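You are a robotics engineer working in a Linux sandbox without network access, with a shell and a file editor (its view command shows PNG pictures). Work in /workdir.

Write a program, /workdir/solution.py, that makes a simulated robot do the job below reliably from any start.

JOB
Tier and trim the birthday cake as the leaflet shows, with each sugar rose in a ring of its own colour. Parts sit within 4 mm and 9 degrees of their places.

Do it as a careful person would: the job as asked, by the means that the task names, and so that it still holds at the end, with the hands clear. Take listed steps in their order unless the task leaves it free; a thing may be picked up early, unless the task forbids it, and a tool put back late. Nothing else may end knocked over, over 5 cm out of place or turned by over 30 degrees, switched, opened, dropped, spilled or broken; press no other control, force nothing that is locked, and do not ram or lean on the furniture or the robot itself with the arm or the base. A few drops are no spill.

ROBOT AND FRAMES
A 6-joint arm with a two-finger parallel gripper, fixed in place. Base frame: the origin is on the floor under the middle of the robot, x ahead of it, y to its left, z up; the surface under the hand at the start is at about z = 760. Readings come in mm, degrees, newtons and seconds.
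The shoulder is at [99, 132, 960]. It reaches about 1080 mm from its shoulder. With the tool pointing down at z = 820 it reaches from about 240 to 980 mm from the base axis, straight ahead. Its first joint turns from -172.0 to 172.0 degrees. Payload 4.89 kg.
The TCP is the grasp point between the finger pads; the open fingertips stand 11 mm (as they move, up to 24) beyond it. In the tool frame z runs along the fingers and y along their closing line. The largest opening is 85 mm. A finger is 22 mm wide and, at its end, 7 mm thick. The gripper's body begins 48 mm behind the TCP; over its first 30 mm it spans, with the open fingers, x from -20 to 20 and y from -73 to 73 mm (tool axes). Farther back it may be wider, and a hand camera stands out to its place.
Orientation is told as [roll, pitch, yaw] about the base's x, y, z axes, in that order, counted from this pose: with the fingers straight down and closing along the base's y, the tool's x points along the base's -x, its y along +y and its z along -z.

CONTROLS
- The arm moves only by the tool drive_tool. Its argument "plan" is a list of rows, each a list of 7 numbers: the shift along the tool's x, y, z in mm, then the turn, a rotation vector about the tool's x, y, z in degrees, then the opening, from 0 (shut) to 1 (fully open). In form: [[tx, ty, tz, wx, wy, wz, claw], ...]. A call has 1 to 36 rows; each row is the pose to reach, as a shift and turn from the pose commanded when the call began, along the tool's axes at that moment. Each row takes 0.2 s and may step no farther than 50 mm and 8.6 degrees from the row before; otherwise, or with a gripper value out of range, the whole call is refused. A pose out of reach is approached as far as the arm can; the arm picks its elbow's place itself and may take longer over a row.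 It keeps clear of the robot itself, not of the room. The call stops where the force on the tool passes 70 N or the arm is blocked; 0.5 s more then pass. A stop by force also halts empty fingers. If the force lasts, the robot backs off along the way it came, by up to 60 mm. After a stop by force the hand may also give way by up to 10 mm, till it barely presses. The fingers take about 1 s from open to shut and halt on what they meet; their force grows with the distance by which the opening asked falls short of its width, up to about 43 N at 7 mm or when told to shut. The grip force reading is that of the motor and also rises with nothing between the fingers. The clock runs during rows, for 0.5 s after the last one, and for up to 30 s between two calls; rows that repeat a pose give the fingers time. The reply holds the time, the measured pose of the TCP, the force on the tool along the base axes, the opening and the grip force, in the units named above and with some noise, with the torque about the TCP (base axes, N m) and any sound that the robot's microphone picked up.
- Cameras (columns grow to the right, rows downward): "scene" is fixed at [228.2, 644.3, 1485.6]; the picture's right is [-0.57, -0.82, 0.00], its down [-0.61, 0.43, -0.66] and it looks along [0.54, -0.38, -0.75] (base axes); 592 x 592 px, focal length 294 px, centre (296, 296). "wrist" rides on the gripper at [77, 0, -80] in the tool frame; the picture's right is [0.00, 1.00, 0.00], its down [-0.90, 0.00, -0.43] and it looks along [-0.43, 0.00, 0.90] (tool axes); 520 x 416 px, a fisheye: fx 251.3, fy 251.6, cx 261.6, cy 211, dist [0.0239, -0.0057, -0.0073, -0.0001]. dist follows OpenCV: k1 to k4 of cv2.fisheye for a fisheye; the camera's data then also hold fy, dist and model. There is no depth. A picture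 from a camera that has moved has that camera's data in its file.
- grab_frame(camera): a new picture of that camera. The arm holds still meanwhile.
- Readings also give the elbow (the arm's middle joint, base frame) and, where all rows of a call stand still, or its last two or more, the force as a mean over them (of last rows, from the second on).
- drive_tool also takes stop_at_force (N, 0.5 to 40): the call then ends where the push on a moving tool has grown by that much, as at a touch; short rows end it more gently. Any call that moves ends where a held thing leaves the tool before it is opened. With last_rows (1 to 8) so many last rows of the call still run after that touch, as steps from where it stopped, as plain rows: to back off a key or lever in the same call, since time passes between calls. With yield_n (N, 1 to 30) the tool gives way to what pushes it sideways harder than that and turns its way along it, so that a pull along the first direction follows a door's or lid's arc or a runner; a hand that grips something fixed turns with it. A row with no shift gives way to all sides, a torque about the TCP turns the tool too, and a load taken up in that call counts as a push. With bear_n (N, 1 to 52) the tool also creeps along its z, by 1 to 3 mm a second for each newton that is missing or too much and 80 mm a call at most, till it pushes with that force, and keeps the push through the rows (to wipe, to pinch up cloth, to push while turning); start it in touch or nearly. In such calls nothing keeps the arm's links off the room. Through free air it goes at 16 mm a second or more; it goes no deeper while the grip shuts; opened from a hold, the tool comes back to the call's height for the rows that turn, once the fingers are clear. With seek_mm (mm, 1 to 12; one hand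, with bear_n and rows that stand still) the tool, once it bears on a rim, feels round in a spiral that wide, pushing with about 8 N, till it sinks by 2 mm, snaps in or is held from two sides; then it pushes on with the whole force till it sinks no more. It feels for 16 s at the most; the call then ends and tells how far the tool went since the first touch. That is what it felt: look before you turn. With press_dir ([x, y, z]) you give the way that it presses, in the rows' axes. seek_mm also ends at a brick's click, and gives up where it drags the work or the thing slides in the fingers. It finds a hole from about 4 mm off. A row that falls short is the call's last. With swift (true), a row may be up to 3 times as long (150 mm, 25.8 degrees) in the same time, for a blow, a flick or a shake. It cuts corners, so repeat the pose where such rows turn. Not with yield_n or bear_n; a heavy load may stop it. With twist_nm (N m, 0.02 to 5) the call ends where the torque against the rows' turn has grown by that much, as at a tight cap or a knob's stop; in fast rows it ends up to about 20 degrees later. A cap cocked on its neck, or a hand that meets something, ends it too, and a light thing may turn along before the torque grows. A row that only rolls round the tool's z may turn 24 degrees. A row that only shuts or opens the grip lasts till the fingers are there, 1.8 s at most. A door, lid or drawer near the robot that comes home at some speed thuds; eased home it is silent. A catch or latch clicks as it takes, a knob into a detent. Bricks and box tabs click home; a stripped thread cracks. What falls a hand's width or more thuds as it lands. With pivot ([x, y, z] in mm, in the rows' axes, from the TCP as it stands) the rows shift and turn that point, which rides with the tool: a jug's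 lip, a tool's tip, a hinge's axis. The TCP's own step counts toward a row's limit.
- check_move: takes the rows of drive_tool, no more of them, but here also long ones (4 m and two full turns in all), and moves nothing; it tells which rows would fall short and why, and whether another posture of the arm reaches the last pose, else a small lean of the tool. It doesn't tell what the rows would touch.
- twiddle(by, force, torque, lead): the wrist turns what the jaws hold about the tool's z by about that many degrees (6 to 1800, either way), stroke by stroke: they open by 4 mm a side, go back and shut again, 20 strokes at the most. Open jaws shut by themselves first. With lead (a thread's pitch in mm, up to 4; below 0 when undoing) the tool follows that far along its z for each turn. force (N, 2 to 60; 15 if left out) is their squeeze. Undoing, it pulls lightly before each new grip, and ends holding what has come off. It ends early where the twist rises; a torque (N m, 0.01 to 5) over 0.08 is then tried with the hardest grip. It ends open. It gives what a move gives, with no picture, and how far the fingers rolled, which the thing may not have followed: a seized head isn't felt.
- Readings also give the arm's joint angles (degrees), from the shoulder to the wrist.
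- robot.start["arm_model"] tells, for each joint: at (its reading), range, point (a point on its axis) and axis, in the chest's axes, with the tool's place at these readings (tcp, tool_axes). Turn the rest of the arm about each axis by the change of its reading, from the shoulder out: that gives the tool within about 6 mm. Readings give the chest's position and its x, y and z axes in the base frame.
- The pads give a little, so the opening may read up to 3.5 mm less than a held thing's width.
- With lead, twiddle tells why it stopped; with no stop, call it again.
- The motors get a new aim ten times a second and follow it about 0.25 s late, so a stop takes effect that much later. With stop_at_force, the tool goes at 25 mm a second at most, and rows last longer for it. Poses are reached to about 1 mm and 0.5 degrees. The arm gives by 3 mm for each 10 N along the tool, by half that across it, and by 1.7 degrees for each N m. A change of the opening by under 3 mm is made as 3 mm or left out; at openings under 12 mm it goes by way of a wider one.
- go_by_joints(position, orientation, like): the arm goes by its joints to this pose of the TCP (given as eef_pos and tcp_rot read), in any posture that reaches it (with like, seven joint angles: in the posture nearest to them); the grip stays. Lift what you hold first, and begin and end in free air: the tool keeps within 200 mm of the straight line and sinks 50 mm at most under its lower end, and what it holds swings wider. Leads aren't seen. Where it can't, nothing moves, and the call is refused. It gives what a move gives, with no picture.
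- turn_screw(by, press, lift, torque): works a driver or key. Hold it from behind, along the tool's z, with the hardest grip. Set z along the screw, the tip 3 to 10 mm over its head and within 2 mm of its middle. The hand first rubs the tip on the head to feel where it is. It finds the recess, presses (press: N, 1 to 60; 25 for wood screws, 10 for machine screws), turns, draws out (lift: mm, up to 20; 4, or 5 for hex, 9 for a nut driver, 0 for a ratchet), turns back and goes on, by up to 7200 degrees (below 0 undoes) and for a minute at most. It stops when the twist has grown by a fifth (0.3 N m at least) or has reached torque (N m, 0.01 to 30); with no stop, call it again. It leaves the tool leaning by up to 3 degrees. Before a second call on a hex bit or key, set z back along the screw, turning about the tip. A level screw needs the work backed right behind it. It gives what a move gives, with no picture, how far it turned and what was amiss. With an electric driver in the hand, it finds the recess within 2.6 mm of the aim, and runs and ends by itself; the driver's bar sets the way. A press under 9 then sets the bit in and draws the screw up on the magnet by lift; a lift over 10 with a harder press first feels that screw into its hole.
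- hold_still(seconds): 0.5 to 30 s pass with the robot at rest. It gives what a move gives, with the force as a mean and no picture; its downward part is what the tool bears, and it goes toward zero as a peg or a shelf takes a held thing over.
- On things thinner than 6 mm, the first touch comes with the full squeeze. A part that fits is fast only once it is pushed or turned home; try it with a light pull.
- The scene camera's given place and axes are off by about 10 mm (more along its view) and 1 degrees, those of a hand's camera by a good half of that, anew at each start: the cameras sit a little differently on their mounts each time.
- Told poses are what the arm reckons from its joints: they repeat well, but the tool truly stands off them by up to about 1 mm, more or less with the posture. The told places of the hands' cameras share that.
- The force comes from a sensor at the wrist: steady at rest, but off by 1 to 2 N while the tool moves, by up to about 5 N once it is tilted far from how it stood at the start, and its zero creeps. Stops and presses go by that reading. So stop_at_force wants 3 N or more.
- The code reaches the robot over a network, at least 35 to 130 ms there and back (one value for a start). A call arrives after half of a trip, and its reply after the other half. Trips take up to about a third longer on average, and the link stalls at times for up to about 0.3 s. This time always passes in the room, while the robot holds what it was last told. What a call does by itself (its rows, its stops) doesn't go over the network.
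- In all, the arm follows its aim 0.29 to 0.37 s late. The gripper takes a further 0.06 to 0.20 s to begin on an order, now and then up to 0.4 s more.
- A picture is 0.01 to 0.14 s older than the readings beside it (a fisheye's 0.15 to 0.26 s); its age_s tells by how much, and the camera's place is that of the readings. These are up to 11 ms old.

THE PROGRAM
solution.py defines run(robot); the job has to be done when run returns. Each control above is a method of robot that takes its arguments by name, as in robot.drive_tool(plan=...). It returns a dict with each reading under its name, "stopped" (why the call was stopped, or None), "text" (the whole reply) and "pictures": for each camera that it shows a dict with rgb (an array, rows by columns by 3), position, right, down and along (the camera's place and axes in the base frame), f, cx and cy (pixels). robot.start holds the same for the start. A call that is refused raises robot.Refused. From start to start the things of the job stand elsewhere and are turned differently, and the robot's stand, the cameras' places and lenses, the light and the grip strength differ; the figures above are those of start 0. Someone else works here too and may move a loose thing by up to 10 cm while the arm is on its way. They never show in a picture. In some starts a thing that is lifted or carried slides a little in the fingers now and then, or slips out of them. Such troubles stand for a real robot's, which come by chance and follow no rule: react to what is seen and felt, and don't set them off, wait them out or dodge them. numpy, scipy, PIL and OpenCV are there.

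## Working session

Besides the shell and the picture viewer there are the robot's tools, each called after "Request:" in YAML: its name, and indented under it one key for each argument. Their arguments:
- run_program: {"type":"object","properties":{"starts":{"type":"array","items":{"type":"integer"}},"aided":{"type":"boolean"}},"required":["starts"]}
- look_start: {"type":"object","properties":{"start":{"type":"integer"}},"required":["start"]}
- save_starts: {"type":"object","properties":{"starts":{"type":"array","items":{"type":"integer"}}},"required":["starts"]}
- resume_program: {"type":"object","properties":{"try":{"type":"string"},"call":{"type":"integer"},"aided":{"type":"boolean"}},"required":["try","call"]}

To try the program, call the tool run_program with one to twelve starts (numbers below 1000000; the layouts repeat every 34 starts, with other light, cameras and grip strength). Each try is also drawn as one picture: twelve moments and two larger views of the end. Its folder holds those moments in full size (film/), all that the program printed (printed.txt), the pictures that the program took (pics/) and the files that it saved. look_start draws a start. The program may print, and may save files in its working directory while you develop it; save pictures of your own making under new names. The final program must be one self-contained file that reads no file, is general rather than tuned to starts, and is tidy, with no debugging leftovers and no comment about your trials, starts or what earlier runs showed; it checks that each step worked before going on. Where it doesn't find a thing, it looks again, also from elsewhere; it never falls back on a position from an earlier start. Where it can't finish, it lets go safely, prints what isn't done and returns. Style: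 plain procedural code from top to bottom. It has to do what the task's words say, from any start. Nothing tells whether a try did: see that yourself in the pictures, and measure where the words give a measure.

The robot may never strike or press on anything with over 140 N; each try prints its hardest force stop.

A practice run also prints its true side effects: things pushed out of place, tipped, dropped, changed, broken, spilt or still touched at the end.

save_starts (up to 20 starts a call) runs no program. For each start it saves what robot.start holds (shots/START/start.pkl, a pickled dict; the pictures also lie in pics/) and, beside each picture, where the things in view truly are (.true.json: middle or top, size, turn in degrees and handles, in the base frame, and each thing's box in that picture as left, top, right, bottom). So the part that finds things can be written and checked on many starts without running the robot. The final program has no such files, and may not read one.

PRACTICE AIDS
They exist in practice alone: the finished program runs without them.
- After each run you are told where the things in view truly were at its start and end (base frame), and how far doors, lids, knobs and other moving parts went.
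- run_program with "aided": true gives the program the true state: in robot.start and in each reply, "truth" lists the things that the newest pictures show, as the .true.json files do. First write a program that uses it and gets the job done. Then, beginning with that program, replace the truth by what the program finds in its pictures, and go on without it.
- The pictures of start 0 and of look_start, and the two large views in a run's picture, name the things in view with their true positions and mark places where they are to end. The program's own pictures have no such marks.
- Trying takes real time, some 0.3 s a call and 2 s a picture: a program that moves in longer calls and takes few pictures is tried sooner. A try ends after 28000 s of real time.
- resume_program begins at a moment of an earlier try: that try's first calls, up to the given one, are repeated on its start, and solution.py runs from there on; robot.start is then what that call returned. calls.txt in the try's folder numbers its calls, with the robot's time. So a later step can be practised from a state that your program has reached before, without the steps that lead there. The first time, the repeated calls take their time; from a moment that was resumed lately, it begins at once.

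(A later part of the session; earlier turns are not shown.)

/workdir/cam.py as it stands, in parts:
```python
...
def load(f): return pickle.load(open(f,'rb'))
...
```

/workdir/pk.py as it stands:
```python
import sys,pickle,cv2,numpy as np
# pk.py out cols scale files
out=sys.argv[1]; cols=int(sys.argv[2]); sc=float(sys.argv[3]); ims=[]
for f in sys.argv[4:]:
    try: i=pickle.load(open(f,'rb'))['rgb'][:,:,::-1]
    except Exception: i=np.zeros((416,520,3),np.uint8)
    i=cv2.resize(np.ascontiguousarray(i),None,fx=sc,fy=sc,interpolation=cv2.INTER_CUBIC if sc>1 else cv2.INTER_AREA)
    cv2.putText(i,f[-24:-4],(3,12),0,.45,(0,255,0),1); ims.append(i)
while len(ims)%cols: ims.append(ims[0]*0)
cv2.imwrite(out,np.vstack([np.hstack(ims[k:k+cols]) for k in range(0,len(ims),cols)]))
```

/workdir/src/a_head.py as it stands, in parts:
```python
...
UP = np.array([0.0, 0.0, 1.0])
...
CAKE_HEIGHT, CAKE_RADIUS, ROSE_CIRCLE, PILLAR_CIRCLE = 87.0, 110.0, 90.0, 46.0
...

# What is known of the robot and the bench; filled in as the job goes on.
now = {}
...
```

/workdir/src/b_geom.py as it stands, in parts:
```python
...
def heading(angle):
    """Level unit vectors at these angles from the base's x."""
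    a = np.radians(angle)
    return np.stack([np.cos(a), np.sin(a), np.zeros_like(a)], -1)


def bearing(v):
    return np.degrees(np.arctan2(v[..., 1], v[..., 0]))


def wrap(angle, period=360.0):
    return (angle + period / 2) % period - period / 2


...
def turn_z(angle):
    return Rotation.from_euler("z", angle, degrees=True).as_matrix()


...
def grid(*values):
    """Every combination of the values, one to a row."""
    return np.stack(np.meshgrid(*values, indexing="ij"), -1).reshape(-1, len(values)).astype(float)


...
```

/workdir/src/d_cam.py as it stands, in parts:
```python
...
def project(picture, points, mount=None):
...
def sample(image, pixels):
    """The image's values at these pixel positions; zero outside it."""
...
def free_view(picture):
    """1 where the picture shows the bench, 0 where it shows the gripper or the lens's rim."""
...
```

View /workdir/v/a.png

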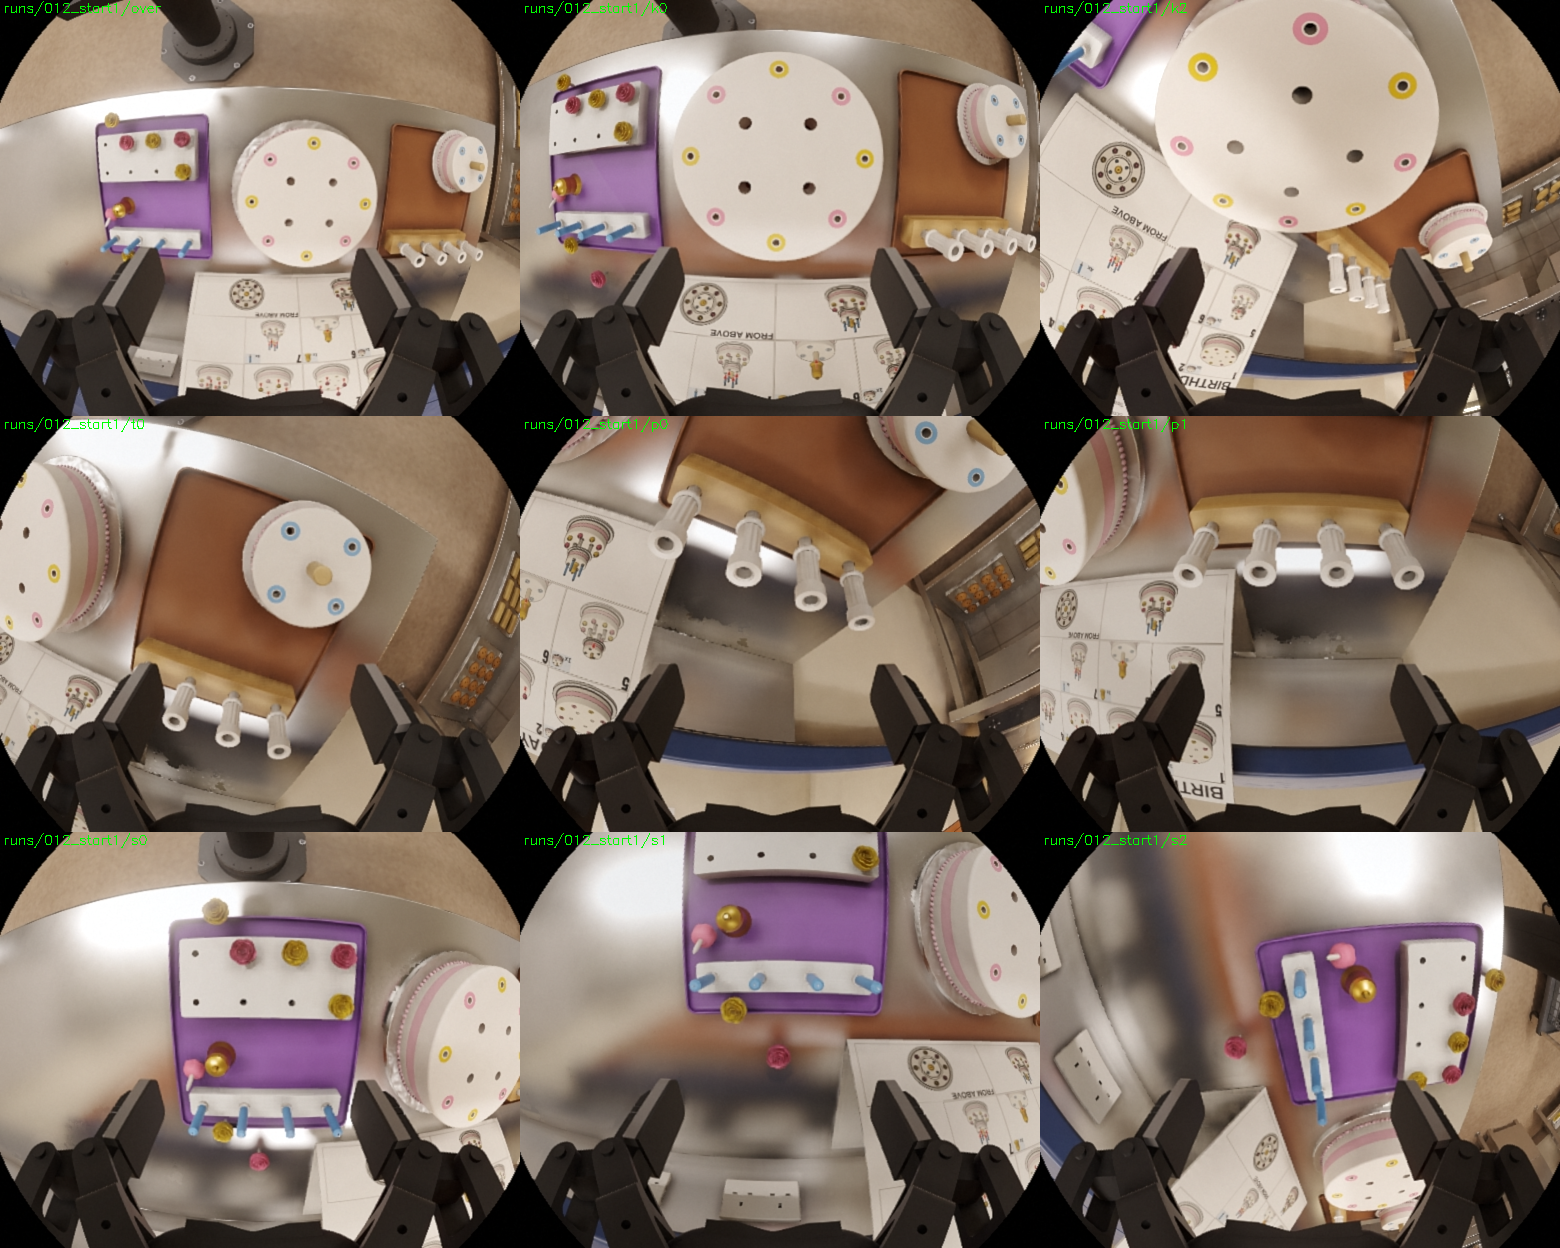

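```bash
cd /workdir && cat > tab2.py <<'E'
import json,numpy as np
for s in range(24):
    T=json.load(open(f'shots/{s}/pics/000_scene.true.json'))['things']
    C=np.array([t for t in T if t['name'].startswith('bottom')][0]['centre'])
    R=[t for t in T if 'rose' in t['name']]
    f=lambda t:'(%d,%d,%d%s)'%(t['centre'][0]-C[0],t['centre'][1]-C[1],t['centre'][2],' T%d'%t['tilt'] if t['tilt'] else '')
    print(s,'C',C[:2].astype(int),'n',len(R),'blk',sum(t['centre'][2]==789 for t in R),*[f(t) for t in R if t['centre'][2]!=789],'| bell',*[f(t) for t in T if 'bell' in t['name']],'tier',*[f(t) for t in T if 'top' in t['name']])
E
python tab2.py
```

```text
0 C [670 337] n 8 blk 5 (-144,-319,775 T94) (25,-299,784) (27,-371,784) | bell (195,-364,785) tier (-114,295,812)
1 C [600 337] n 8 blk 4 (48,-384,784 T140) (183,-299,780) (-143,-344,792) (125,-347,784) | bell (27,-348,789) tier (-77,339,812)
2 C [670 337] n 8 blk 4 (-137,-223,777 T88) (172,-373,780) (-189,-400,780 T140) (173,-287,780) | bell (36,-344,789) tier (-41,270,812)
3 C [670 195] n 8 blk 3 (-137,-341,777 T88) (147,-352,780) (-146,-256,780) (-3,-376,784) (196,-305,780) | bell (46,-338,789) tier (-42,272,812)
4 C [706 301] n 8 blk 3 (-187,-305,780 T140) (174,-277,780) (-159,-247,780) (-162,-353,780) (146,-366,780) | bell (22,-293,789) tier (-42,271,812)
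5 C [741 195] n 8 blk 4 (-161,-413,780 T180) (-178,-292,780 T140) (19,-366,784) (187,-332,780) | bell (49,-299,789) tier (-77,354,812)
6 C [635 301] n 8 blk 5 (-166,-373,780 T140) (148,-258,780) (15,-333,784) | bell (176,-337,785) tier (-118,326,811 T2)
7 C [635 160] n 8 blk 4 (-144,-331,777 T88) (187,-293,780) (-5,-375,784) (-137,-258,784) | bell (30,-331,789) tier (-70,338,812)
8 C [564 301] n 8 blk 5 (-126,-299,784) (43,-367,784) (212,-286,780 T140) | bell (28,-293,789) tier (-57,349,812)
9 C [600 337] n 8 blk 2 (-178,-284,780 T180) (-152,-339,780) (31,-376,784) (194,-286,780) (-184,-364,780 T140) (177,-385,780) | bell (12,-316,789) tier (-42,270,812)
10 C [670 266] n 8 blk 4 (229,-407,780 T180) (37,-376,784) (-143,-229,775 T95) (-155,-326,780) | bell (25,-290,789) tier (-41,270,812)
11 C [600 195] n 8 blk 4 (202,-384,780 T180) (-144,-262,775 T96) (-140,-390,777 T88) (-5,-364,784) | bell (24,-289,789) tier (-79,350,812)
12 C [741 266] n 7 blk 3 (129,-293,777 T88) (128,-231,784) (35,-366,784) (-163,-386,780) | bell (23,-290,789) tier (-42,270,812)
13 C [600 337] n 8 blk 4 (276,-329,773 T88) (179,-323,780 T140) (12,-298,784) (-176,-376,780 T180) | bell (15,-379,789) tier (-42,270,812)
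14 C [600 337] n 8 blk 3 (185,-344,780 T180) (14,-338,784) (-131,-260,784) (-139,-349,777 T88) (-14,-383,784) | bell (49,-296,789) tier (-64,340,812)
15 C [599 337] n 8 blk 3 (164,-459,780 T140) (-179,-387,780 T180) (-153,-234,780) (-152,-333,780) (2,-382,784) | bell (191,-319,785) tier (-46,375,812)
16 C [564 301] n 8 blk 3 (134,-334,792) (41,-384,784) (-137,-243,777 T88) (-139,-361,777 T88) (166,-289,780) | bell (25,-289,789) tier (-80,319,812)
17 C [670 266] n 8 blk 4 (-172,-261,780 T180) (195,-393,780) (186,-289,780) (8,-361,784) | bell (25,-289,789) tier (-86,326,812)
18 C [564 301] n 8 blk 3 (199,-273,780 T180) (-159,-281,780) (2,-378,784) (-14,-316,784) (143,-237,780) | bell (153,-368,785) tier (-36,357,812)
19 C [564 231] n 8 blk 3 (45,-278,784) (-107,-454,780 T140) (-160,-258,780) (185,-391,780) (-3,-319,784) | bell (166,-272,785) tier (-89,337,812)
20 C [635 372] n 7 blk 3 (-133,-274,784) (1,-356,784) (157,-373,780 T140) (-163,-381,780) | bell (24,-290,789) tier (-113,301,811 T2)
21 C [706 160] n 8 blk 4 (33,-384,784 T180) (169,-306,780) (-159,-286,780) (-150,-351,780) | bell (21,-303,789) tier (-100,287,812)
22 C [706 231] n 8 blk 4 (138,-250,775 T95) (-9,-376,784) (189,-373,780) (-163,-344,780) | bell (24,-290,789) tier (-112,306,812)
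23 C [670 195] n 7 blk 4 (195,-314,780) (-145,-354,775 T95) (-7,-352,784) | bell (25,-289,789) tier (-42,271,812)
```

```bash
cd /workdir && cat > base.py <<'E'
import glob,pickle,os,sys,time
for _f in sorted(glob.glob('src/*.py')):
    exec(compile(open(_f).read(),_f,'exec'))
now.update(shoulder=np.array([60,0,960.]),mount=np.zeros(6),opening=85.)
np.set_printoptions(precision=1,suppress=True,linewidth=170)
STARTS=[1,2,5,6,9,11,13,15]
def load(s,n):
    f=f'runs/012_start{s}/{n}.pkl'
    return pickle.load(open(f,'rb')) if os.path.exists(f) else None
def tile(ims,cols,out):
    h=max(i.shape[0] for i in ims); w=max(i.shape[1] for i in ims)
    ims=[np.pad(i,((0,h-i.shape[0]+1),(0,w-i.shape[1]+1),(0,0))) for i in ims]
    while len(ims)%cols: ims.append(ims[0]*0)
    cv2.imwrite(out,np.vstack([np.hstack(ims[k:k+cols]) for k in range(0,len(ims),cols)])[:,:,::-1])
def crop(p,c,half=32,sc=3):
    u,v=project(p,np.array(c,float)); M=np.array([[sc,0,sc*(half-u)],[0,sc,sc*(half-v)]])
    return cv2.warpAffine(p['rgb'],M,(2*half*sc,2*half*sc),flags=cv2.INTER_CUBIC),M
E
cat > x1.py <<'E'
exec(open('base.py').read())
ims=[]
for s in STARTS:
    L=load(s,'L')
    for i,t in enumerate(L):
        if t['tilt']<10 and not (s in (1,5)): continue
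        for k in range(3):
            p=load(s,f'r{i}_{k}')
            im=crop(p,t['centre'],40,2)[0] if p else np.zeros((160,160,3),np.uint8)
            cv2.putText(im,f"{s} T{t['tilt']}",(2,10),0,.4,(0,255,0),1); ims.append(im)
tile(ims,9,'v/a.png')
E
python x1.py
```

```text
(no output)
```

View /workdir/v/a.png

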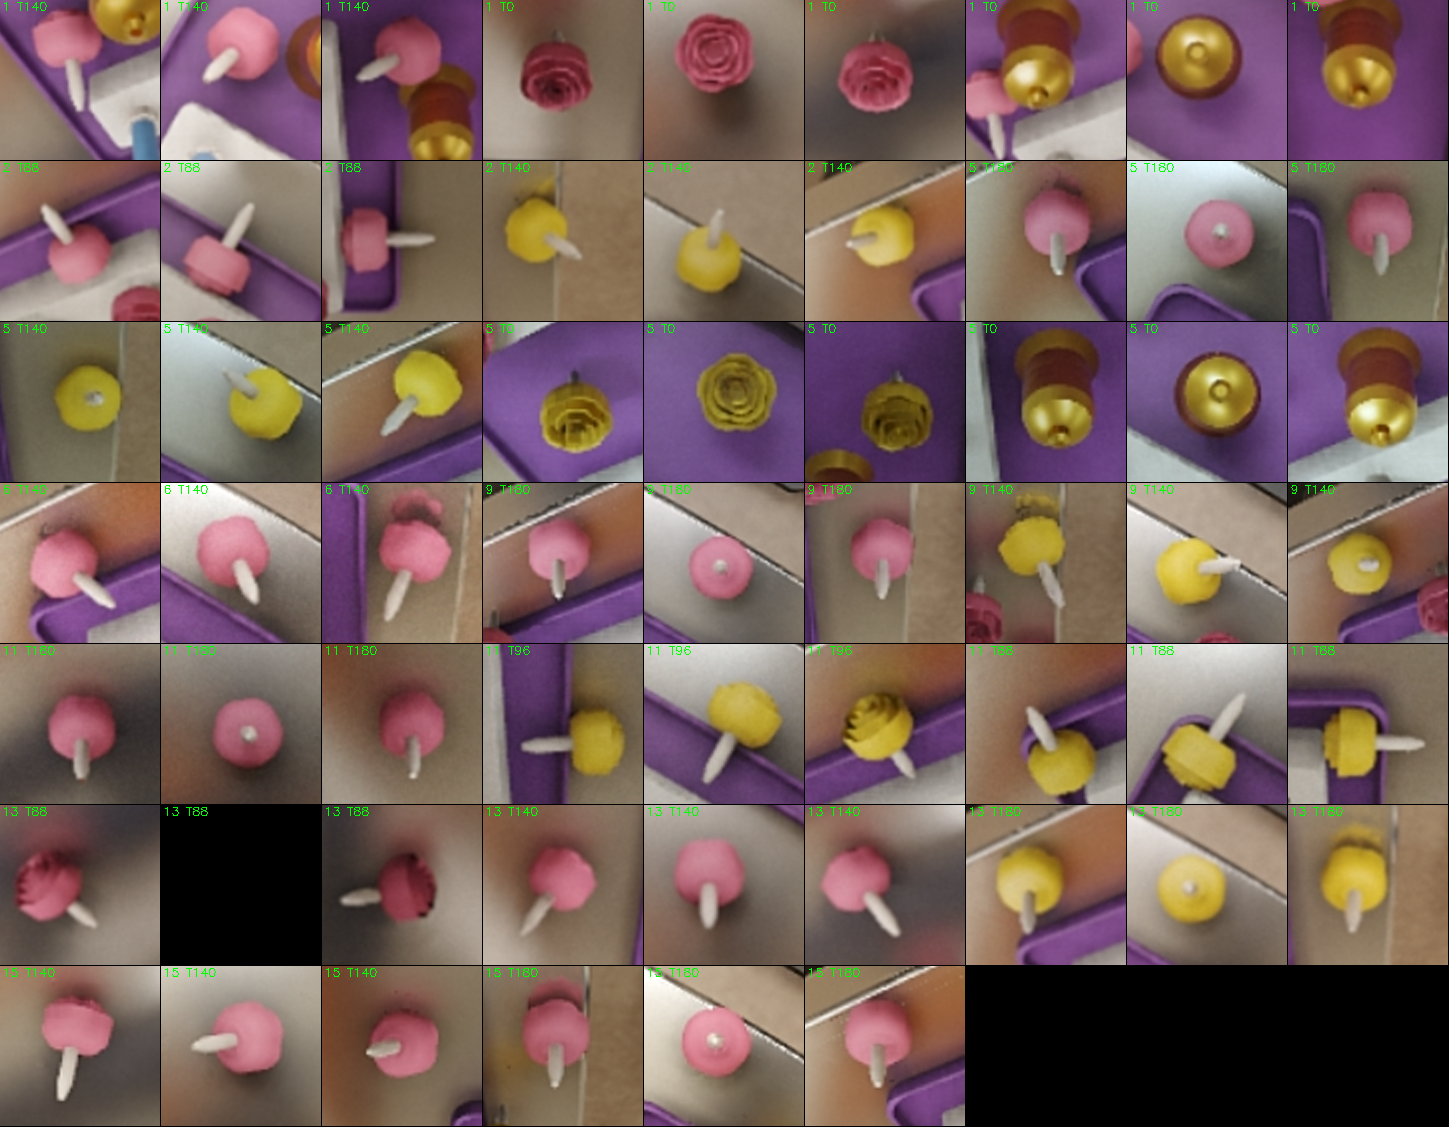

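```bash
cd /workdir && cat > x2.py <<'E'
exec(open('base.py').read())
import matplotlib
E
python x2.py; cat > x2.py <<'E'
exec(open('base.py').read())
# hue/sat pictures after white balance on the cake top
ims=[]
for s in STARTS:
    p=load(s,'k0'); C=np.array([t for t in p['truth'] if t['name'].startswith('bottom')][0]['centre'])+[0,2,44]
    w=np.median(sample(p['rgb'],project(p,C+68*heading(np.arange(0,360,5.)))),0)
    print(s,'white',w)
    H=np.zeros((100,360),np.float32)
    for n in ['s0','s1','s2','s3','k0','k1']+[f'r{i}_{k}' for i in range(4) for k in range(3)]:
        q=load(s,n)
        if q is None: continue
        hsv=cv2.cvtColor(cv2.GaussianBlur(q['rgb'].astype(np.float32)/w.astype(np.float32),(0,0),.7),cv2.COLOR_RGB2HSV)
        m=(hsv[...,2]>.15)&(free_view(q)>0)
        H+=np.histogram2d(hsv[...,1][m]*100,(hsv[...,0][m]+180)%360,bins=[100,360],range=[[0,100],[0,360]])[0]
    im=cv2.applyColorMap(np.clip(np.log1p(H)*30,0,255).astype(np.uint8),cv2.COLORMAP_JET)[:,:270,::-1]
    im=cv2.resize(im,None,fx=2.6,fy=2.6,interpolation=cv2.INTER_NEAREST)
    for h in range(-180,90,15): cv2.putText(im,str(h),(int((h+180)*2.6),258),0,.3,(255,255,255),1); cv2.line(im,(int((h+180)*2.6),0),(int((h+180)*2.6),260),(90,90,90),1)
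    for v in range(0,100,20): cv2.line(im,(0,int(v*2.6)),(720,int(v*2.6)),(90,90,90),1)
    ims.append(im)
tile(ims,2,'v/a.png')
E
python x2.py
```

```text
1 white [216. 205. 194.]
2 white [207. 196. 182.]
5 white [184. 190. 181.]
6 white [239. 229. 216.]
9 white [212.5 204.  197. ]
11 white [188.  180.  167.5]
13 white [217.5 205.5 195. ]
15 white [212.5 203.  187.5]Traceback (most recent call last):
  File "/workdir/x2.py", line 2, in <module>
    import matplotlib
ModuleNotFoundError: No module named 'matplotlib'
```

View /workdir/v/a.png

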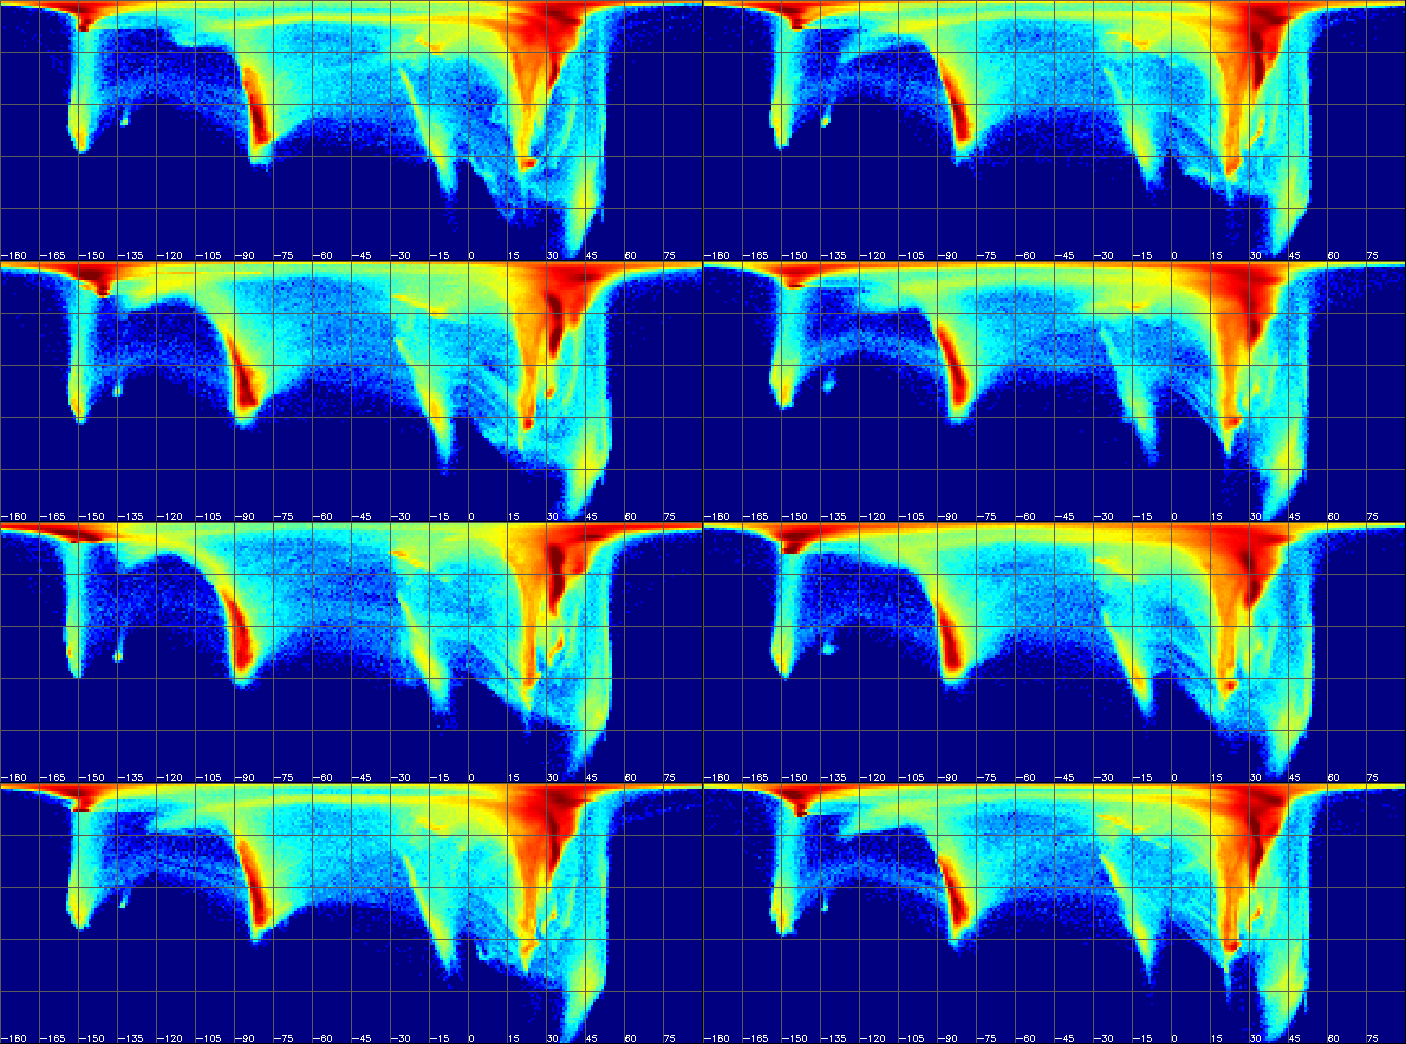

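```bash
cd /workdir && cat > src/e_fit.py <<'E'


# ---------------------------------------------------------------- fitting shapes to pictures

def ramp(value):
    return np.clip(value + 0.5, 0, 1)


def balanced(picture):
    """The picture's colours as shares of the icing's white."""
    if "balanced" not in picture:
        picture["balanced"] = cv2.GaussianBlur((picture["rgb"] / now["white"]).astype(np.float32), (0, 0), 0.6)
    return picture["balanced"]


def colour_map(picture, colour):
    """From 0 to 1: how well each pixel matches the colour."""
    if colour not in picture:
        hue, saturation, value = cv2.split(cv2.cvtColor(balanced(picture), cv2.COLOR_RGB2HSV))
        if colour == "hole":
            around = cv2.morphologyEx(value, cv2.MORPH_CLOSE, cv2.getStructuringElement(cv2.MORPH_ELLIPSE, (35, 35)))
            match = ramp((0.84 - value / (around + 0.01)) / 0.16)
        elif colour == "pale":
            match = ramp((0.2 - saturation) / 0.14) * ramp((value - 0.4) / 0.2)
        else:
            low, high, least = COLOURS[colour]
            inside = (high - low) / 2 - np.abs(wrap(hue - (low + high) / 2))
            match = ramp(inside / 8) * ramp((saturation - least) / 0.12) * ramp((value - 0.1) / 0.08)
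        picture[colour] = match.astype(np.float32)
    return picture[colour]


def lathe(profile, centre=0.0):
    """Points on a solid of revolution about z, from its (height, radius) pairs."""
    spokes = heading(np.arange(0.0, 360.0, 10.0))
    return np.vstack([centre + radius * spokes + height * UP for height, radius in profile])


def placed(body, points):
    return body["origin"] + np.asarray(points, float) @ body["axes"].T


def shifted(body, change, frame):
    """The body after a shift and a turn about its middle, both along the frame's axes."""
    turn = cv2.Rodrigues(frame @ np.radians(change[3:6]))[0]
    middle = body["axes"][:, 2] * body.get("middle", 0.0)
    return dict(body, origin=body["origin"] + middle - turn @ middle + frame @ change[:3], axes=turn @ body["axes"])


def find_edges(picture, body, span):
    """Look up to span pixels to both sides of the body's outline for the edge of its colour.

    One row for each outline point in view: the point in the body's frame, the edge's
    pixel, the outline's normal, the edge's strength and its distance from the outline.
    """
    normals = heading(np.arange(0.0, 360.0, 10.0))[:, :2]
    steps = np.arange(-span - 2, span + 2.1, 0.5)
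    rows = []
    for colour, points in body["pieces"]:
        pixels = project(picture, placed(body, points))
        reach = pixels @ normals.T
        index, way = np.nonzero(reach > reach.max(0) - 0.15)
        lines = pixels[index, None] + steps[:, None] * normals[way, None]
        match, rgb = sample(colour_map(picture, colour), lines), sample(balanced(picture), lines)
        drop = np.clip(match[:, :-8] - match[:, 8:], 0, 1)
        slope = np.linalg.norm(rgb[:, 3:-5] - rgb[:, 5:-3], axis=-1)
        score = drop * np.sqrt(slope) * np.exp(-0.3 * (steps[4:-4] / span) ** 2) + 1e-4
        best = score.argmax(1)
        peak = score ** 6 * (np.abs(steps[4:-4] - steps[4 + best, None]) < 1.1)
        miss = peak @ steps[4:-4] / peak.sum(1)
        seen = sample(free_view(picture), lines).min(1) > 0.9
        rows.append(np.column_stack([points[index], pixels[index] + miss[:, None] * normals[way], normals[way],
                                     drop[np.arange(len(best)), best], miss])[seen])
    return np.vstack(rows)


def edge_misses(picture, body, edges, mount=None):
    offsets = project(picture, placed(body, edges[:, :3]), mount) - edges[:, 3:5]
    return np.sum(offsets * edges[:, 5:7], 1) * edges[:, 7]


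def fit_body(body, pictures, slack, spans=(6, 3, 2), frame=np.eye(3)):
    """Move the body onto its outlines. slack: how freely it shifts and turns along the frame's axes.

    The result holds "match", the share of its outline that lies on an edge.
    """
    slack, change = np.array(slack, float), np.zeros(6)

    def misses(guess):
        moved = shifted(body, guess * slack, frame)
        return np.concatenate([edge_misses(p, moved, e) for p, e in zip(pictures, edges)] + [guess])

    for span in spans:
        edges = [find_edges(p, shifted(body, change * slack, frame), span) for p in pictures]
        change = least_squares(misses, change, loss="cauchy", f_scale=span / 3, diff_step=1e-3,
                               ftol=1e-3, max_nfev=12).x
    body = shifted(body, change * slack, frame)
    edges = np.vstack([find_edges(p, body, 3) for p in pictures])
    body["match"] = np.sum((edges[:, 7] > 0.35) & (np.abs(edges[:, 8]) < 1.6)) / (len(edges) + 8)
    return body


def top_view(pictures, colour, centre, half, step):
    """The colour as seen on a level square round the centre, and the points of that square."""
    side = np.arange(-half, half + step / 2, step)
    points = centre + grid(side, side, [0.0]).reshape(len(side), len(side), 3)
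    return vote(pictures, colour, points, 1), points


def vote(pictures, colour, points, quorum):
    """The mean match of the colour at the points, over the pictures that show them."""
    total, count = 0.0, 0.0
    for picture in pictures:
        pixels = project(picture, points)
        free = sample(free_view(picture), pixels)
        total, count = total + free * sample(colour_map(picture, colour), pixels), count + free
    return total / np.maximum(count, quorum)


def find_pattern(pictures, body, half, turns):
    """Slide and turn the body on its level until its coloured marks lie on spots of their colours.

    The result holds "match", the share of the marks that were met.
    """
    spots = {}
    for colour in {colour for colour, _ in body["pieces"]}:
        view, points = top_view(pictures, colour, body["origin"], half + ROSE_CIRCLE + 20, 2.0)
        spots[colour] = np.clip((cv2.GaussianBlur(view, (0, 0), 3) - cv2.GaussianBlur(view, (0, 0), 8)) / 0.3, 0, 2)
    inside = np.linalg.norm(points - body["origin"], axis=-1) <= half
    best = dict(body, match=-1.0)
    for turn in turns:
        axes, total = turn_z(turn) @ body["axes"], 0.0
        for colour, mark in body["pieces"]:
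            cells = np.rint(axes @ mark.mean(0) / 2).astype(int)
            total = total + np.tanh(1.5 * np.roll(spots[colour], (-cells[0], -cells[1]), (0, 1)))
        total = total * inside / len(body["pieces"])
        if total.max() > best["match"]:
            best = dict(body, axes=axes, match=total.max(), origin=points.reshape(-1, 3)[total.argmax()])
    return best
E
python - <<'E'
import re
s=open('/workdir/src/a_head.py').read()
s=s.replace('''# What is known of''','''# The range of hues and the least saturation of each colour.
COLOURS = {"pink": (-42, 1, 0.17), "yellow": (34, 64, 0.4), "brass": (-3, 58, 0.55),
           "blue": (-168, -141, 0.2), "purple": (-105, -62, 0.2)}

# What is known of''')
open('/workdir/src/a_head.py','w').write(s)
s=open('/workdir/base.py').read()
s=s.replace("opening=85.)","opening=85.,white=np.array([210.,203,192]))")
open('/workdir/base.py','w').write(s)
E
cat > x3.py <<'E'
exec(open('base.py').read())
def cake_body(origin):
    return dict(origin=np.array(origin,float),axes=np.eye(3),pieces=[("pink" if k%2 else "yellow",lathe([(0,9.9)],ROSE_CIRCLE*heading(45.*k))) for k in range(8)])
def calibrate(cake,pictures):
    rough=[fit_body(find_pattern([p],cake,30,range(-6,7,2)),[p],[5,5,10,1,1,2]) for p in pictures]
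    edges=[find_edges(p,b,2) for p,b in zip(pictures,rough)]
    slack=np.array([20,20,20,0,0,5]); ms=np.array([10,10,10,1,1,1])
    def misses(g):
        moved=shifted(cake,g[:6]*slack,np.eye(3))
        return np.concatenate([edge_misses(p,moved,e,g[6:]*ms) for p,e in zip(pictures,edges)]+[g])
    r=least_squares(misses,np.zeros(12),loss='soft_l1',f_scale=.4)
    now['mount']=r.x[6:]*ms
    return shifted(cake,r.x[:6]*slack,np.eye(3)),[round(b['match'],2) for b in rough],np.median(abs(r.fun))
out={}
for s in STARTS:
    now.update(mount=np.zeros(6),white=np.array([210.,203,192]))
    t=time.time()
    p=load(s,'over'); C=np.array([t for t in p['truth'] if t['name'].startswith('bottom')][0]['centre'])+[0,2,44]
    c=find_pattern([p],cake_body([600,260,847]),330,range(-45,45,3)); m=c['match']
    c=fit_body(c,[p],[5,5,10,1,1,2])
    now['white']=np.median(sample(p['rgb'],project(p,c['origin']+68*heading(np.arange(0,360,5.)))),0)
    c['axes']=turn_z(bearing(c['axes'][:,0]))
    print(s,round(m,2),round(c['match'],2),c['origin']-C,'%.1fs'%(time.time()-t))
    pics=[q for q in [load(s,f'k{k}') for k in range(6)] if q]
    c2,ms,res=calibrate(c,pics); m0=now['mount']
    print('   ',now['mount'].round(2).tolist(),c2['origin']-C,'%.2f'%bearing(c2['axes'][:,0]),ms,'%.2f'%res,'%.1fs'%(time.time()-t))
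    out[s]=(now['mount'],now['white'],c2)
    now['mount']=np.zeros(6); c3,ms,res=calibrate(c,pics[:4]); print('   first4',(now['mount']-m0).round(2).tolist(),c3['origin']-c2['origin'])
pickle.dump(out,open('cals.pkl','wb'))
E
python x3.py
```

```text
1 0.76 0.91 [-12.6  -5.4   7.3] 0.1s
    [2.39, 4.57, 10.73, -0.83, 0.29, -0.22] [-0.  -1.4 -0.5] -0.51 [np.float64(0.98), np.float64(0.98), np.float64(0.96), np.float64(0.9), np.float64(0.99), np.float64(0.98)] 0.16 0.4s
   first4 [-0.27, 0.37, -0.07, 0.02, 0.06, 0.04] [0.1 0.1 0.2]
2 0.47 0.67 [ 2.7 -7.1 -8.4] 0.1s
    [5.42, 2.38, -9.08, 0.28, 0.12, -0.29] [ 0.4 -0.4 -0.2] -0.76 [np.float64(0.77), np.float64(0.94), np.float64(0.9), np.float64(0.65), np.float64(0.99)] 0.15 0.4s
   first4 [0.09, 0.27, -0.08, 0.05, 0.04, -0.11] [-0.1  0.1  0.2]
5 0.38 0.33 [-105.1 -248.5   19.7] 0.1s
    [50.17, -105.09, 2.28, -15.21, -0.02, -0.18] [-108.9 -191.2   18. ] -23.89 [np.float64(0.28), np.float64(0.0), np.float64(0.0), np.float64(0.0), np.float64(0.0)] 0.00 0.4s
   first4 [0.0, 0.0, 0.0, 0.0, 0.0, 0.0] [0. 0. 0.]
6 0.58 0.79 [ 1.9 -1.1 12.4] 0.1s
    [-1.69, -5.36, 11.39, -0.01, 0.29, 0.18] [ 0.4 -1.3  0.1] -0.62 [np.float64(0.92), np.float64(0.98), np.float64(0.95), np.float64(0.84), np.float64(0.98), np.float64(0.98)] 0.20 0.4s
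   first4 [0.08, -0.51, 0.24, -0.08, 0.0, -0.04] [-0.   0.2 -0.5]
9 0.58 0.82 [ 3.2 -3.1 -3.8] 0.1s
    [1.13, 1.61, -5.61, 0.57, 0.2, -0.42] [-0.5 -1.   0.2] -0.52 [np.float64(0.97), np.float64(0.99), np.float64(0.92), np.float64(0.82), np.float64(0.99), np.float64(0.98)] 0.13 0.4s
   first4 [-0.17, 0.36, -0.11, 0.05, 0.09, -0.13] [-0.   0.1  0.3]
11 0.7 0.88 [ 4.7  1.2 10.4] 0.1s
    [-2.45, -8.08, 8.58, 0.01, -0.17, -0.08] [-0.3 -1.2  0.2] -1.11 [np.float64(0.99), np.float64(0.98), np.float64(0.97), np.float64(0.98), np.float64(0.98), np.float64(0.98)] 0.18 0.4s
   first4 [0.07, 0.76, -0.36, 0.13, 0.02, -0.05] [-0.   0.1  0.4]
13 0.47 0.68 [ 3.9 -7.2 10.8] 0.1s
    [7.22, -1.38, 7.93, 0.76, -0.31, -0.04] [-0.4 -1.4  0.9] -1.03 [np.float64(0.79), np.float64(0.97), np.float64(0.92), np.float64(0.54), np.float64(0.98), np.float64(0.98)] 0.19 0.4s
   first4 [0.05, 0.21, -0.14, 0.05, 0.02, -0.07] [-0.1 -0.   0. ]
15 0.79 0.94 [-1.1 -4.3 12.9] 0.1s
    [3.54, -0.92, 12.74, 0.08, -0.17, 0.31] [ 1.  -1.  -0.2] -0.96 [np.float64(0.99), np.float64(0.98), np.float64(0.97), np.float64(0.95), np.float64(0.98), np.float64(0.98)] 0.13 0.4s
   first4 [0.1, 0.13, -0.08, 0.01, 0.02, -0.05] [-0.   0.1  0.1]
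```

```bash
cd /workdir && sed -i 's/ diff_step=1e-3,$//' src/e_fit.py && python - <<'E'
s=open('/workdir/src/e_fit.py').read()
s=s.replace("f_scale=span / 3,\n                               ftol","f_scale=span / 3, ftol")
open('/workdir/src/e_fit.py','w').write(s)
E
cat > x4.py <<'E'
exec(open('base.py').read())
cals=pickle.load(open('cals.pkl','rb'))
for s in STARTS:
    p=load(s,'k0'); C=np.array([t for t in p['truth'] if t['name'].startswith('bottom')][0]['centre'])+[0,1,44]
    now['mount']=cals[s][0] if s!=5 else np.zeros(6)
    now['white']=np.array([210.,203,192])
    for n in ['over','k0']:
        p=load(s,n); hsv=cv2.cvtColor(balanced(p),cv2.COLOR_RGB2HSV)
        o=[]
        for k in (1,3,0):
            v=sample(hsv,project(p,C+90*heading(45.*k-1)+7*heading(np.arange(0,360,20.)))); o.append(np.median(v,0)*[1,100,100])
        v=sample(hsv,project(p,C+68*heading(np.arange(0,360,20.)))); o.append(np.median(v,0)*[1,100,100])
        print(s,n,*o)
E
python x4.py; python pk.py v/a.png 4 0.8 runs/012_start{2,5,13,9}/over.pkl runs/012_start{2,5,13,9}/k0.pkl
```

```text
1 over [345.3  19.5 100.1] [343.1  19.4 100.7] [ 48.6  35.2 106.4] [ 16.2   2.3 106.8]
1 k0 [340.7  24.1  99.5] [340.9  22.6  97.9] [ 50.2  47.  104.7] [ 18.    2.1 102.7]
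2 over [17.2 24.5 38. ] [349.6  18.1  99.4] [ 46.8  27.8 102.3] [ 25.6   4.3 104.4]
2 k0 [346.1  22.2  94. ] [346.2  21.   95.4] [49.2 38.7 99.4] [25.8  3.9 98.5]
5 over [242.1   7.4  89.5] [237.3   6.8  83.8] [85.4 13.1 93.1] [191.3   8.4  92.8]
5 k0 [192.3   7.   91. ] [186.6   7.2  96.2] [68.7 13.6 91.4] [186.9   6.8  94.1]
6 over [344.   17.6 111.7] [340.9  17.7 116.1] [ 49.2  28.2 118.7] [308.2   1.2 120.1]
6 k0 [340.3  23.7 107.8] [339.8  21.1 112.3] [ 50.5  42.  114.4] [136.7   1.3 114.4]
9 over [335.6  16.1  89.8] [334.1  16.9  92.1] [49.5 26.1 98.2] [255.4   1.7  99.4]
9 k0 [333.7  20.7  95.3] [333.   19.7  98.8] [ 51.2  38.2 102.4] [256.6   1.5 102.3]
11 over [342.6  17.   84.6] [340.4  18.5  86. ] [50.9 32.9 89.9] [48.5  1.6 90. ]
11 k0 [340.6  24.4  85.5] [340.   23.6  85.2] [51.5 53.2 90.7] [35.7  2.3 89.4]
13 over [346.2  17.6 100.7] [343.   16.5 103. ] [ 47.4  28.7 106.3] [340.2   1.8 108.2]
13 k0 [341.3  22.1  99.9] [341.   20.9  99.5] [ 49.3  41.2 104.3] [332.    2.1 104. ]
15 over [350.8  18.9  98.4] [346.8  19.  102.9] [ 50.1  36.9 105.3] [ 37.    3.2 107.2]
15 k0 [344.6  25.1  95. ] [343.6  23.2  99. ] [ 51.4  54.3 100.7] [ 35.7   3.4 100.8]
```

View /workdir/v/a.png

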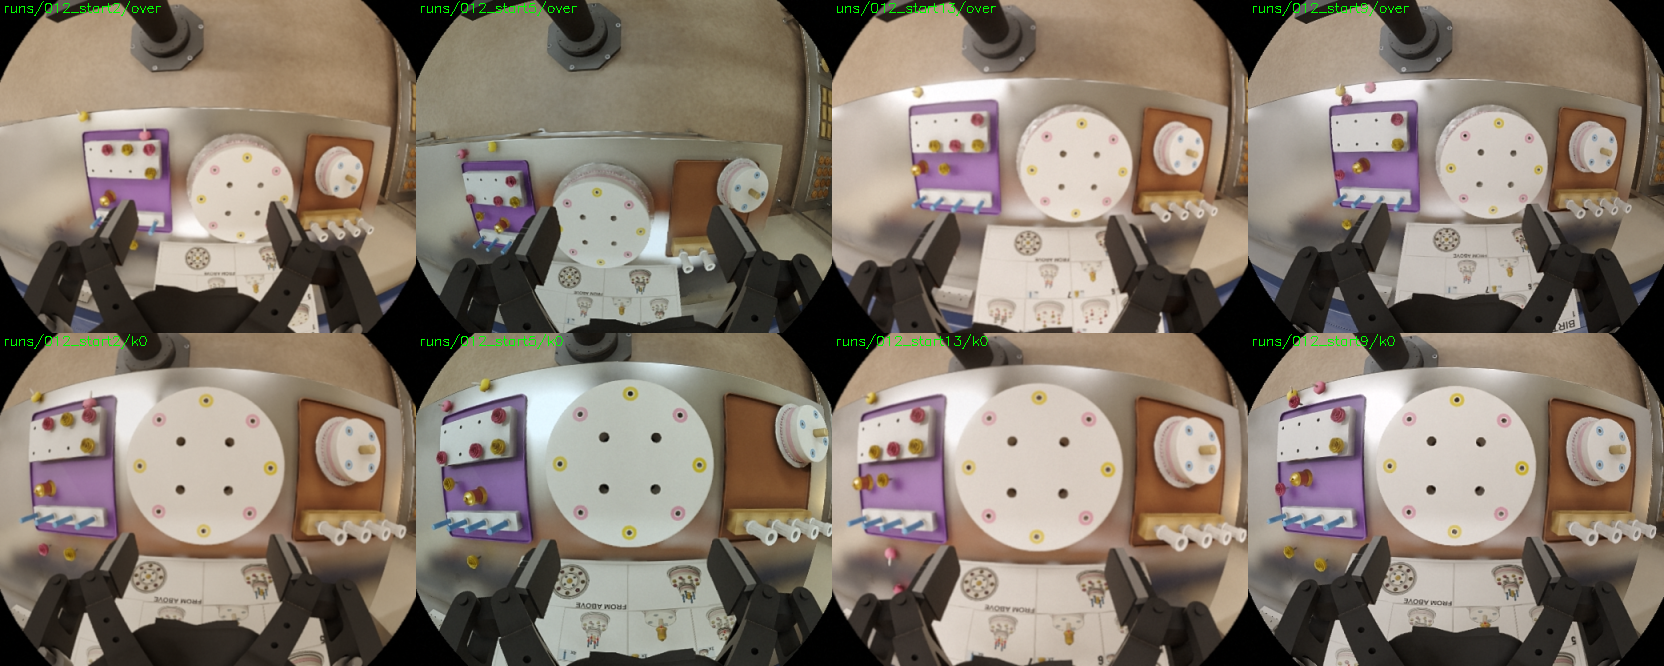

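```bash
cd /workdir && python - <<'E'
s=open('/workdir/src/a_head.py').read()
i=s.index('# The range of hues'); j=s.index('# What is known of')
s=s[:i]+'''# The range of hues and the least saturation of each colour.
COLOURS = {"pink": (-42, 1, 0.19), "yellow": (34, 64, 0.4), "brass": (-3, 58, 0.55),
           "blue": (-168, -141, 0.22), "purple": (-105, -62, 0.2),
           "pink ring": (-48, 4, 0.11), "yellow ring": (38, 70, 0.2), "blue ring": (-172, -138, 0.11)}

'''+s[j:]
open('/workdir/src/a_head.py','w').write(s)
s=open('/workdir/x3.py').read()
s=s.replace('"pink" if k%2 else "yellow"','"pink ring" if k%2 else "yellow ring"')
s=s.replace("    c=find_pattern([p],cake_body","    px=p['rgb'].reshape(-1,3); lo,hi=np.percentile(px.min(1),[90,96]); now['white']=np.median(px[(px.min(1)>=lo)&(px.min(1)<=hi)],0); print(now['white'],end=' ')\n    c=find_pattern([p],cake_body")
s=s.replace("round(b['match'],2)","round(float(b['match']),2)").replace("    c['axes']=","    print(now['white'],end=' ')\n    c['axes']=")
open('/workdir/x3.py','w').write(s)
E
python x3.py
```

```text
[225. 214. 202.] [224.  212.5 200. ] 1 0.97 0.99 [-12.6  -5.3   7.1] 0.2s
    [2.35, 4.64, 10.77, -0.82, 0.3, -0.28] [ 0.  -1.4 -0.5] -0.46 [0.99, 0.98, 0.99, 0.99, 0.99, 0.98] 0.13 0.5s
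   first4 [-0.24, 0.33, -0.13, 0.02, 0.04, 0.09] [0.1 0.1 0.2]
[216. 205. 191.] [219. 206. 191.] 2 0.87 0.9 [ 2.6 -7.1 -8.4] 0.1s
    [5.39, 2.25, -9.02, 0.24, 0.12, -0.26] [ 0.4 -0.4 -0.3] -0.80 [0.99, 0.99, 0.99, 0.99, 0.99] 0.12 0.3s
   first4 [0.09, 0.35, -0.14, 0.07, 0.03, -0.1] [-0.1  0.1  0.2]
[172. 179. 172.] [178. 185. 178.] 5 0.93 0.99 [-2.8  5.5  9.4] 0.1s
    [-3.87, 1.73, 9.08, 0.15, -0.16, -0.08] [ 0.  -0.3  0.4] -0.43 [0.99, 0.98, 0.99, 0.99, 0.98] 0.13 0.4s
   first4 [-0.09, 0.16, -0.06, 0.0, -0.01, 0.11] [0.1 0.  0.1]
[250. 239. 227.] [252. 241. 229.] 6 0.95 0.99 [ 1.9 -1.1 12.3] 0.1s
    [-1.81, -5.4, 11.44, -0.02, 0.33, 0.11] [ 0.4 -1.2  0.1] -0.53 [0.99, 0.98, 0.99, 0.99, 0.98, 0.98] 0.18 0.4s
   first4 [0.06, -0.41, 0.17, -0.06, -0.01, 0.0] [-0.   0.1 -0.3]
[206. 198. 191.] [206. 198. 191.] 9 0.96 0.99 [ 3.3 -3.  -4.2] 0.1s
    [1.12, 1.61, -5.63, 0.56, 0.21, -0.42] [-0.5 -1.   0.3] -0.52 [0.99, 0.99, 0.99, 0.99, 0.99, 0.98] 0.11 0.4s
   first4 [-0.11, 0.44, -0.21, 0.06, 0.06, -0.08] [-0.   0.1  0.3]
[189. 181. 170.] [189. 181. 170.] 11 0.97 0.99 [ 4.8  1.2 10.2] 0.1s
    [-2.49, -8.08, 8.67, 0.02, -0.16, -0.04] [-0.3 -1.2  0.2] -1.14 [0.99, 0.98, 0.99, 0.99, 0.98, 0.98] 0.15 0.4s
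   first4 [0.14, 0.7, -0.35, 0.12, 0.0, -0.04] [-0.1  0.1  0.3]
[228. 216. 206.] [228. 216. 205.] 13 0.95 0.99 [ 3.8 -7.2 10.8] 0.1s
    [7.21, -1.33, 7.92, 0.77, -0.3, -0.08] [-0.4 -1.4  1. ] -1.00 [0.99, 0.98, 0.99, 0.99, 0.98, 0.98] 0.12 0.4s
   first4 [0.07, 0.17, -0.14, 0.05, 0.01, -0.09] [-0.1 -0.   0.1]
[226. 216. 201.] [226. 215. 200.] 15 0.97 0.99 [-1.1 -4.3 13.1] 0.1s
    [3.5, -0.89, 12.75, 0.08, -0.16, 0.31] [ 1.  -1.  -0.2] -0.96 [0.99, 0.98, 0.99, 0.99, 0.98, 0.98] 0.12 0.4s
   first4 [0.13, 0.17, -0.1, 0.02, -0.0, -0.02] [-0.   0.1  0.1]
```

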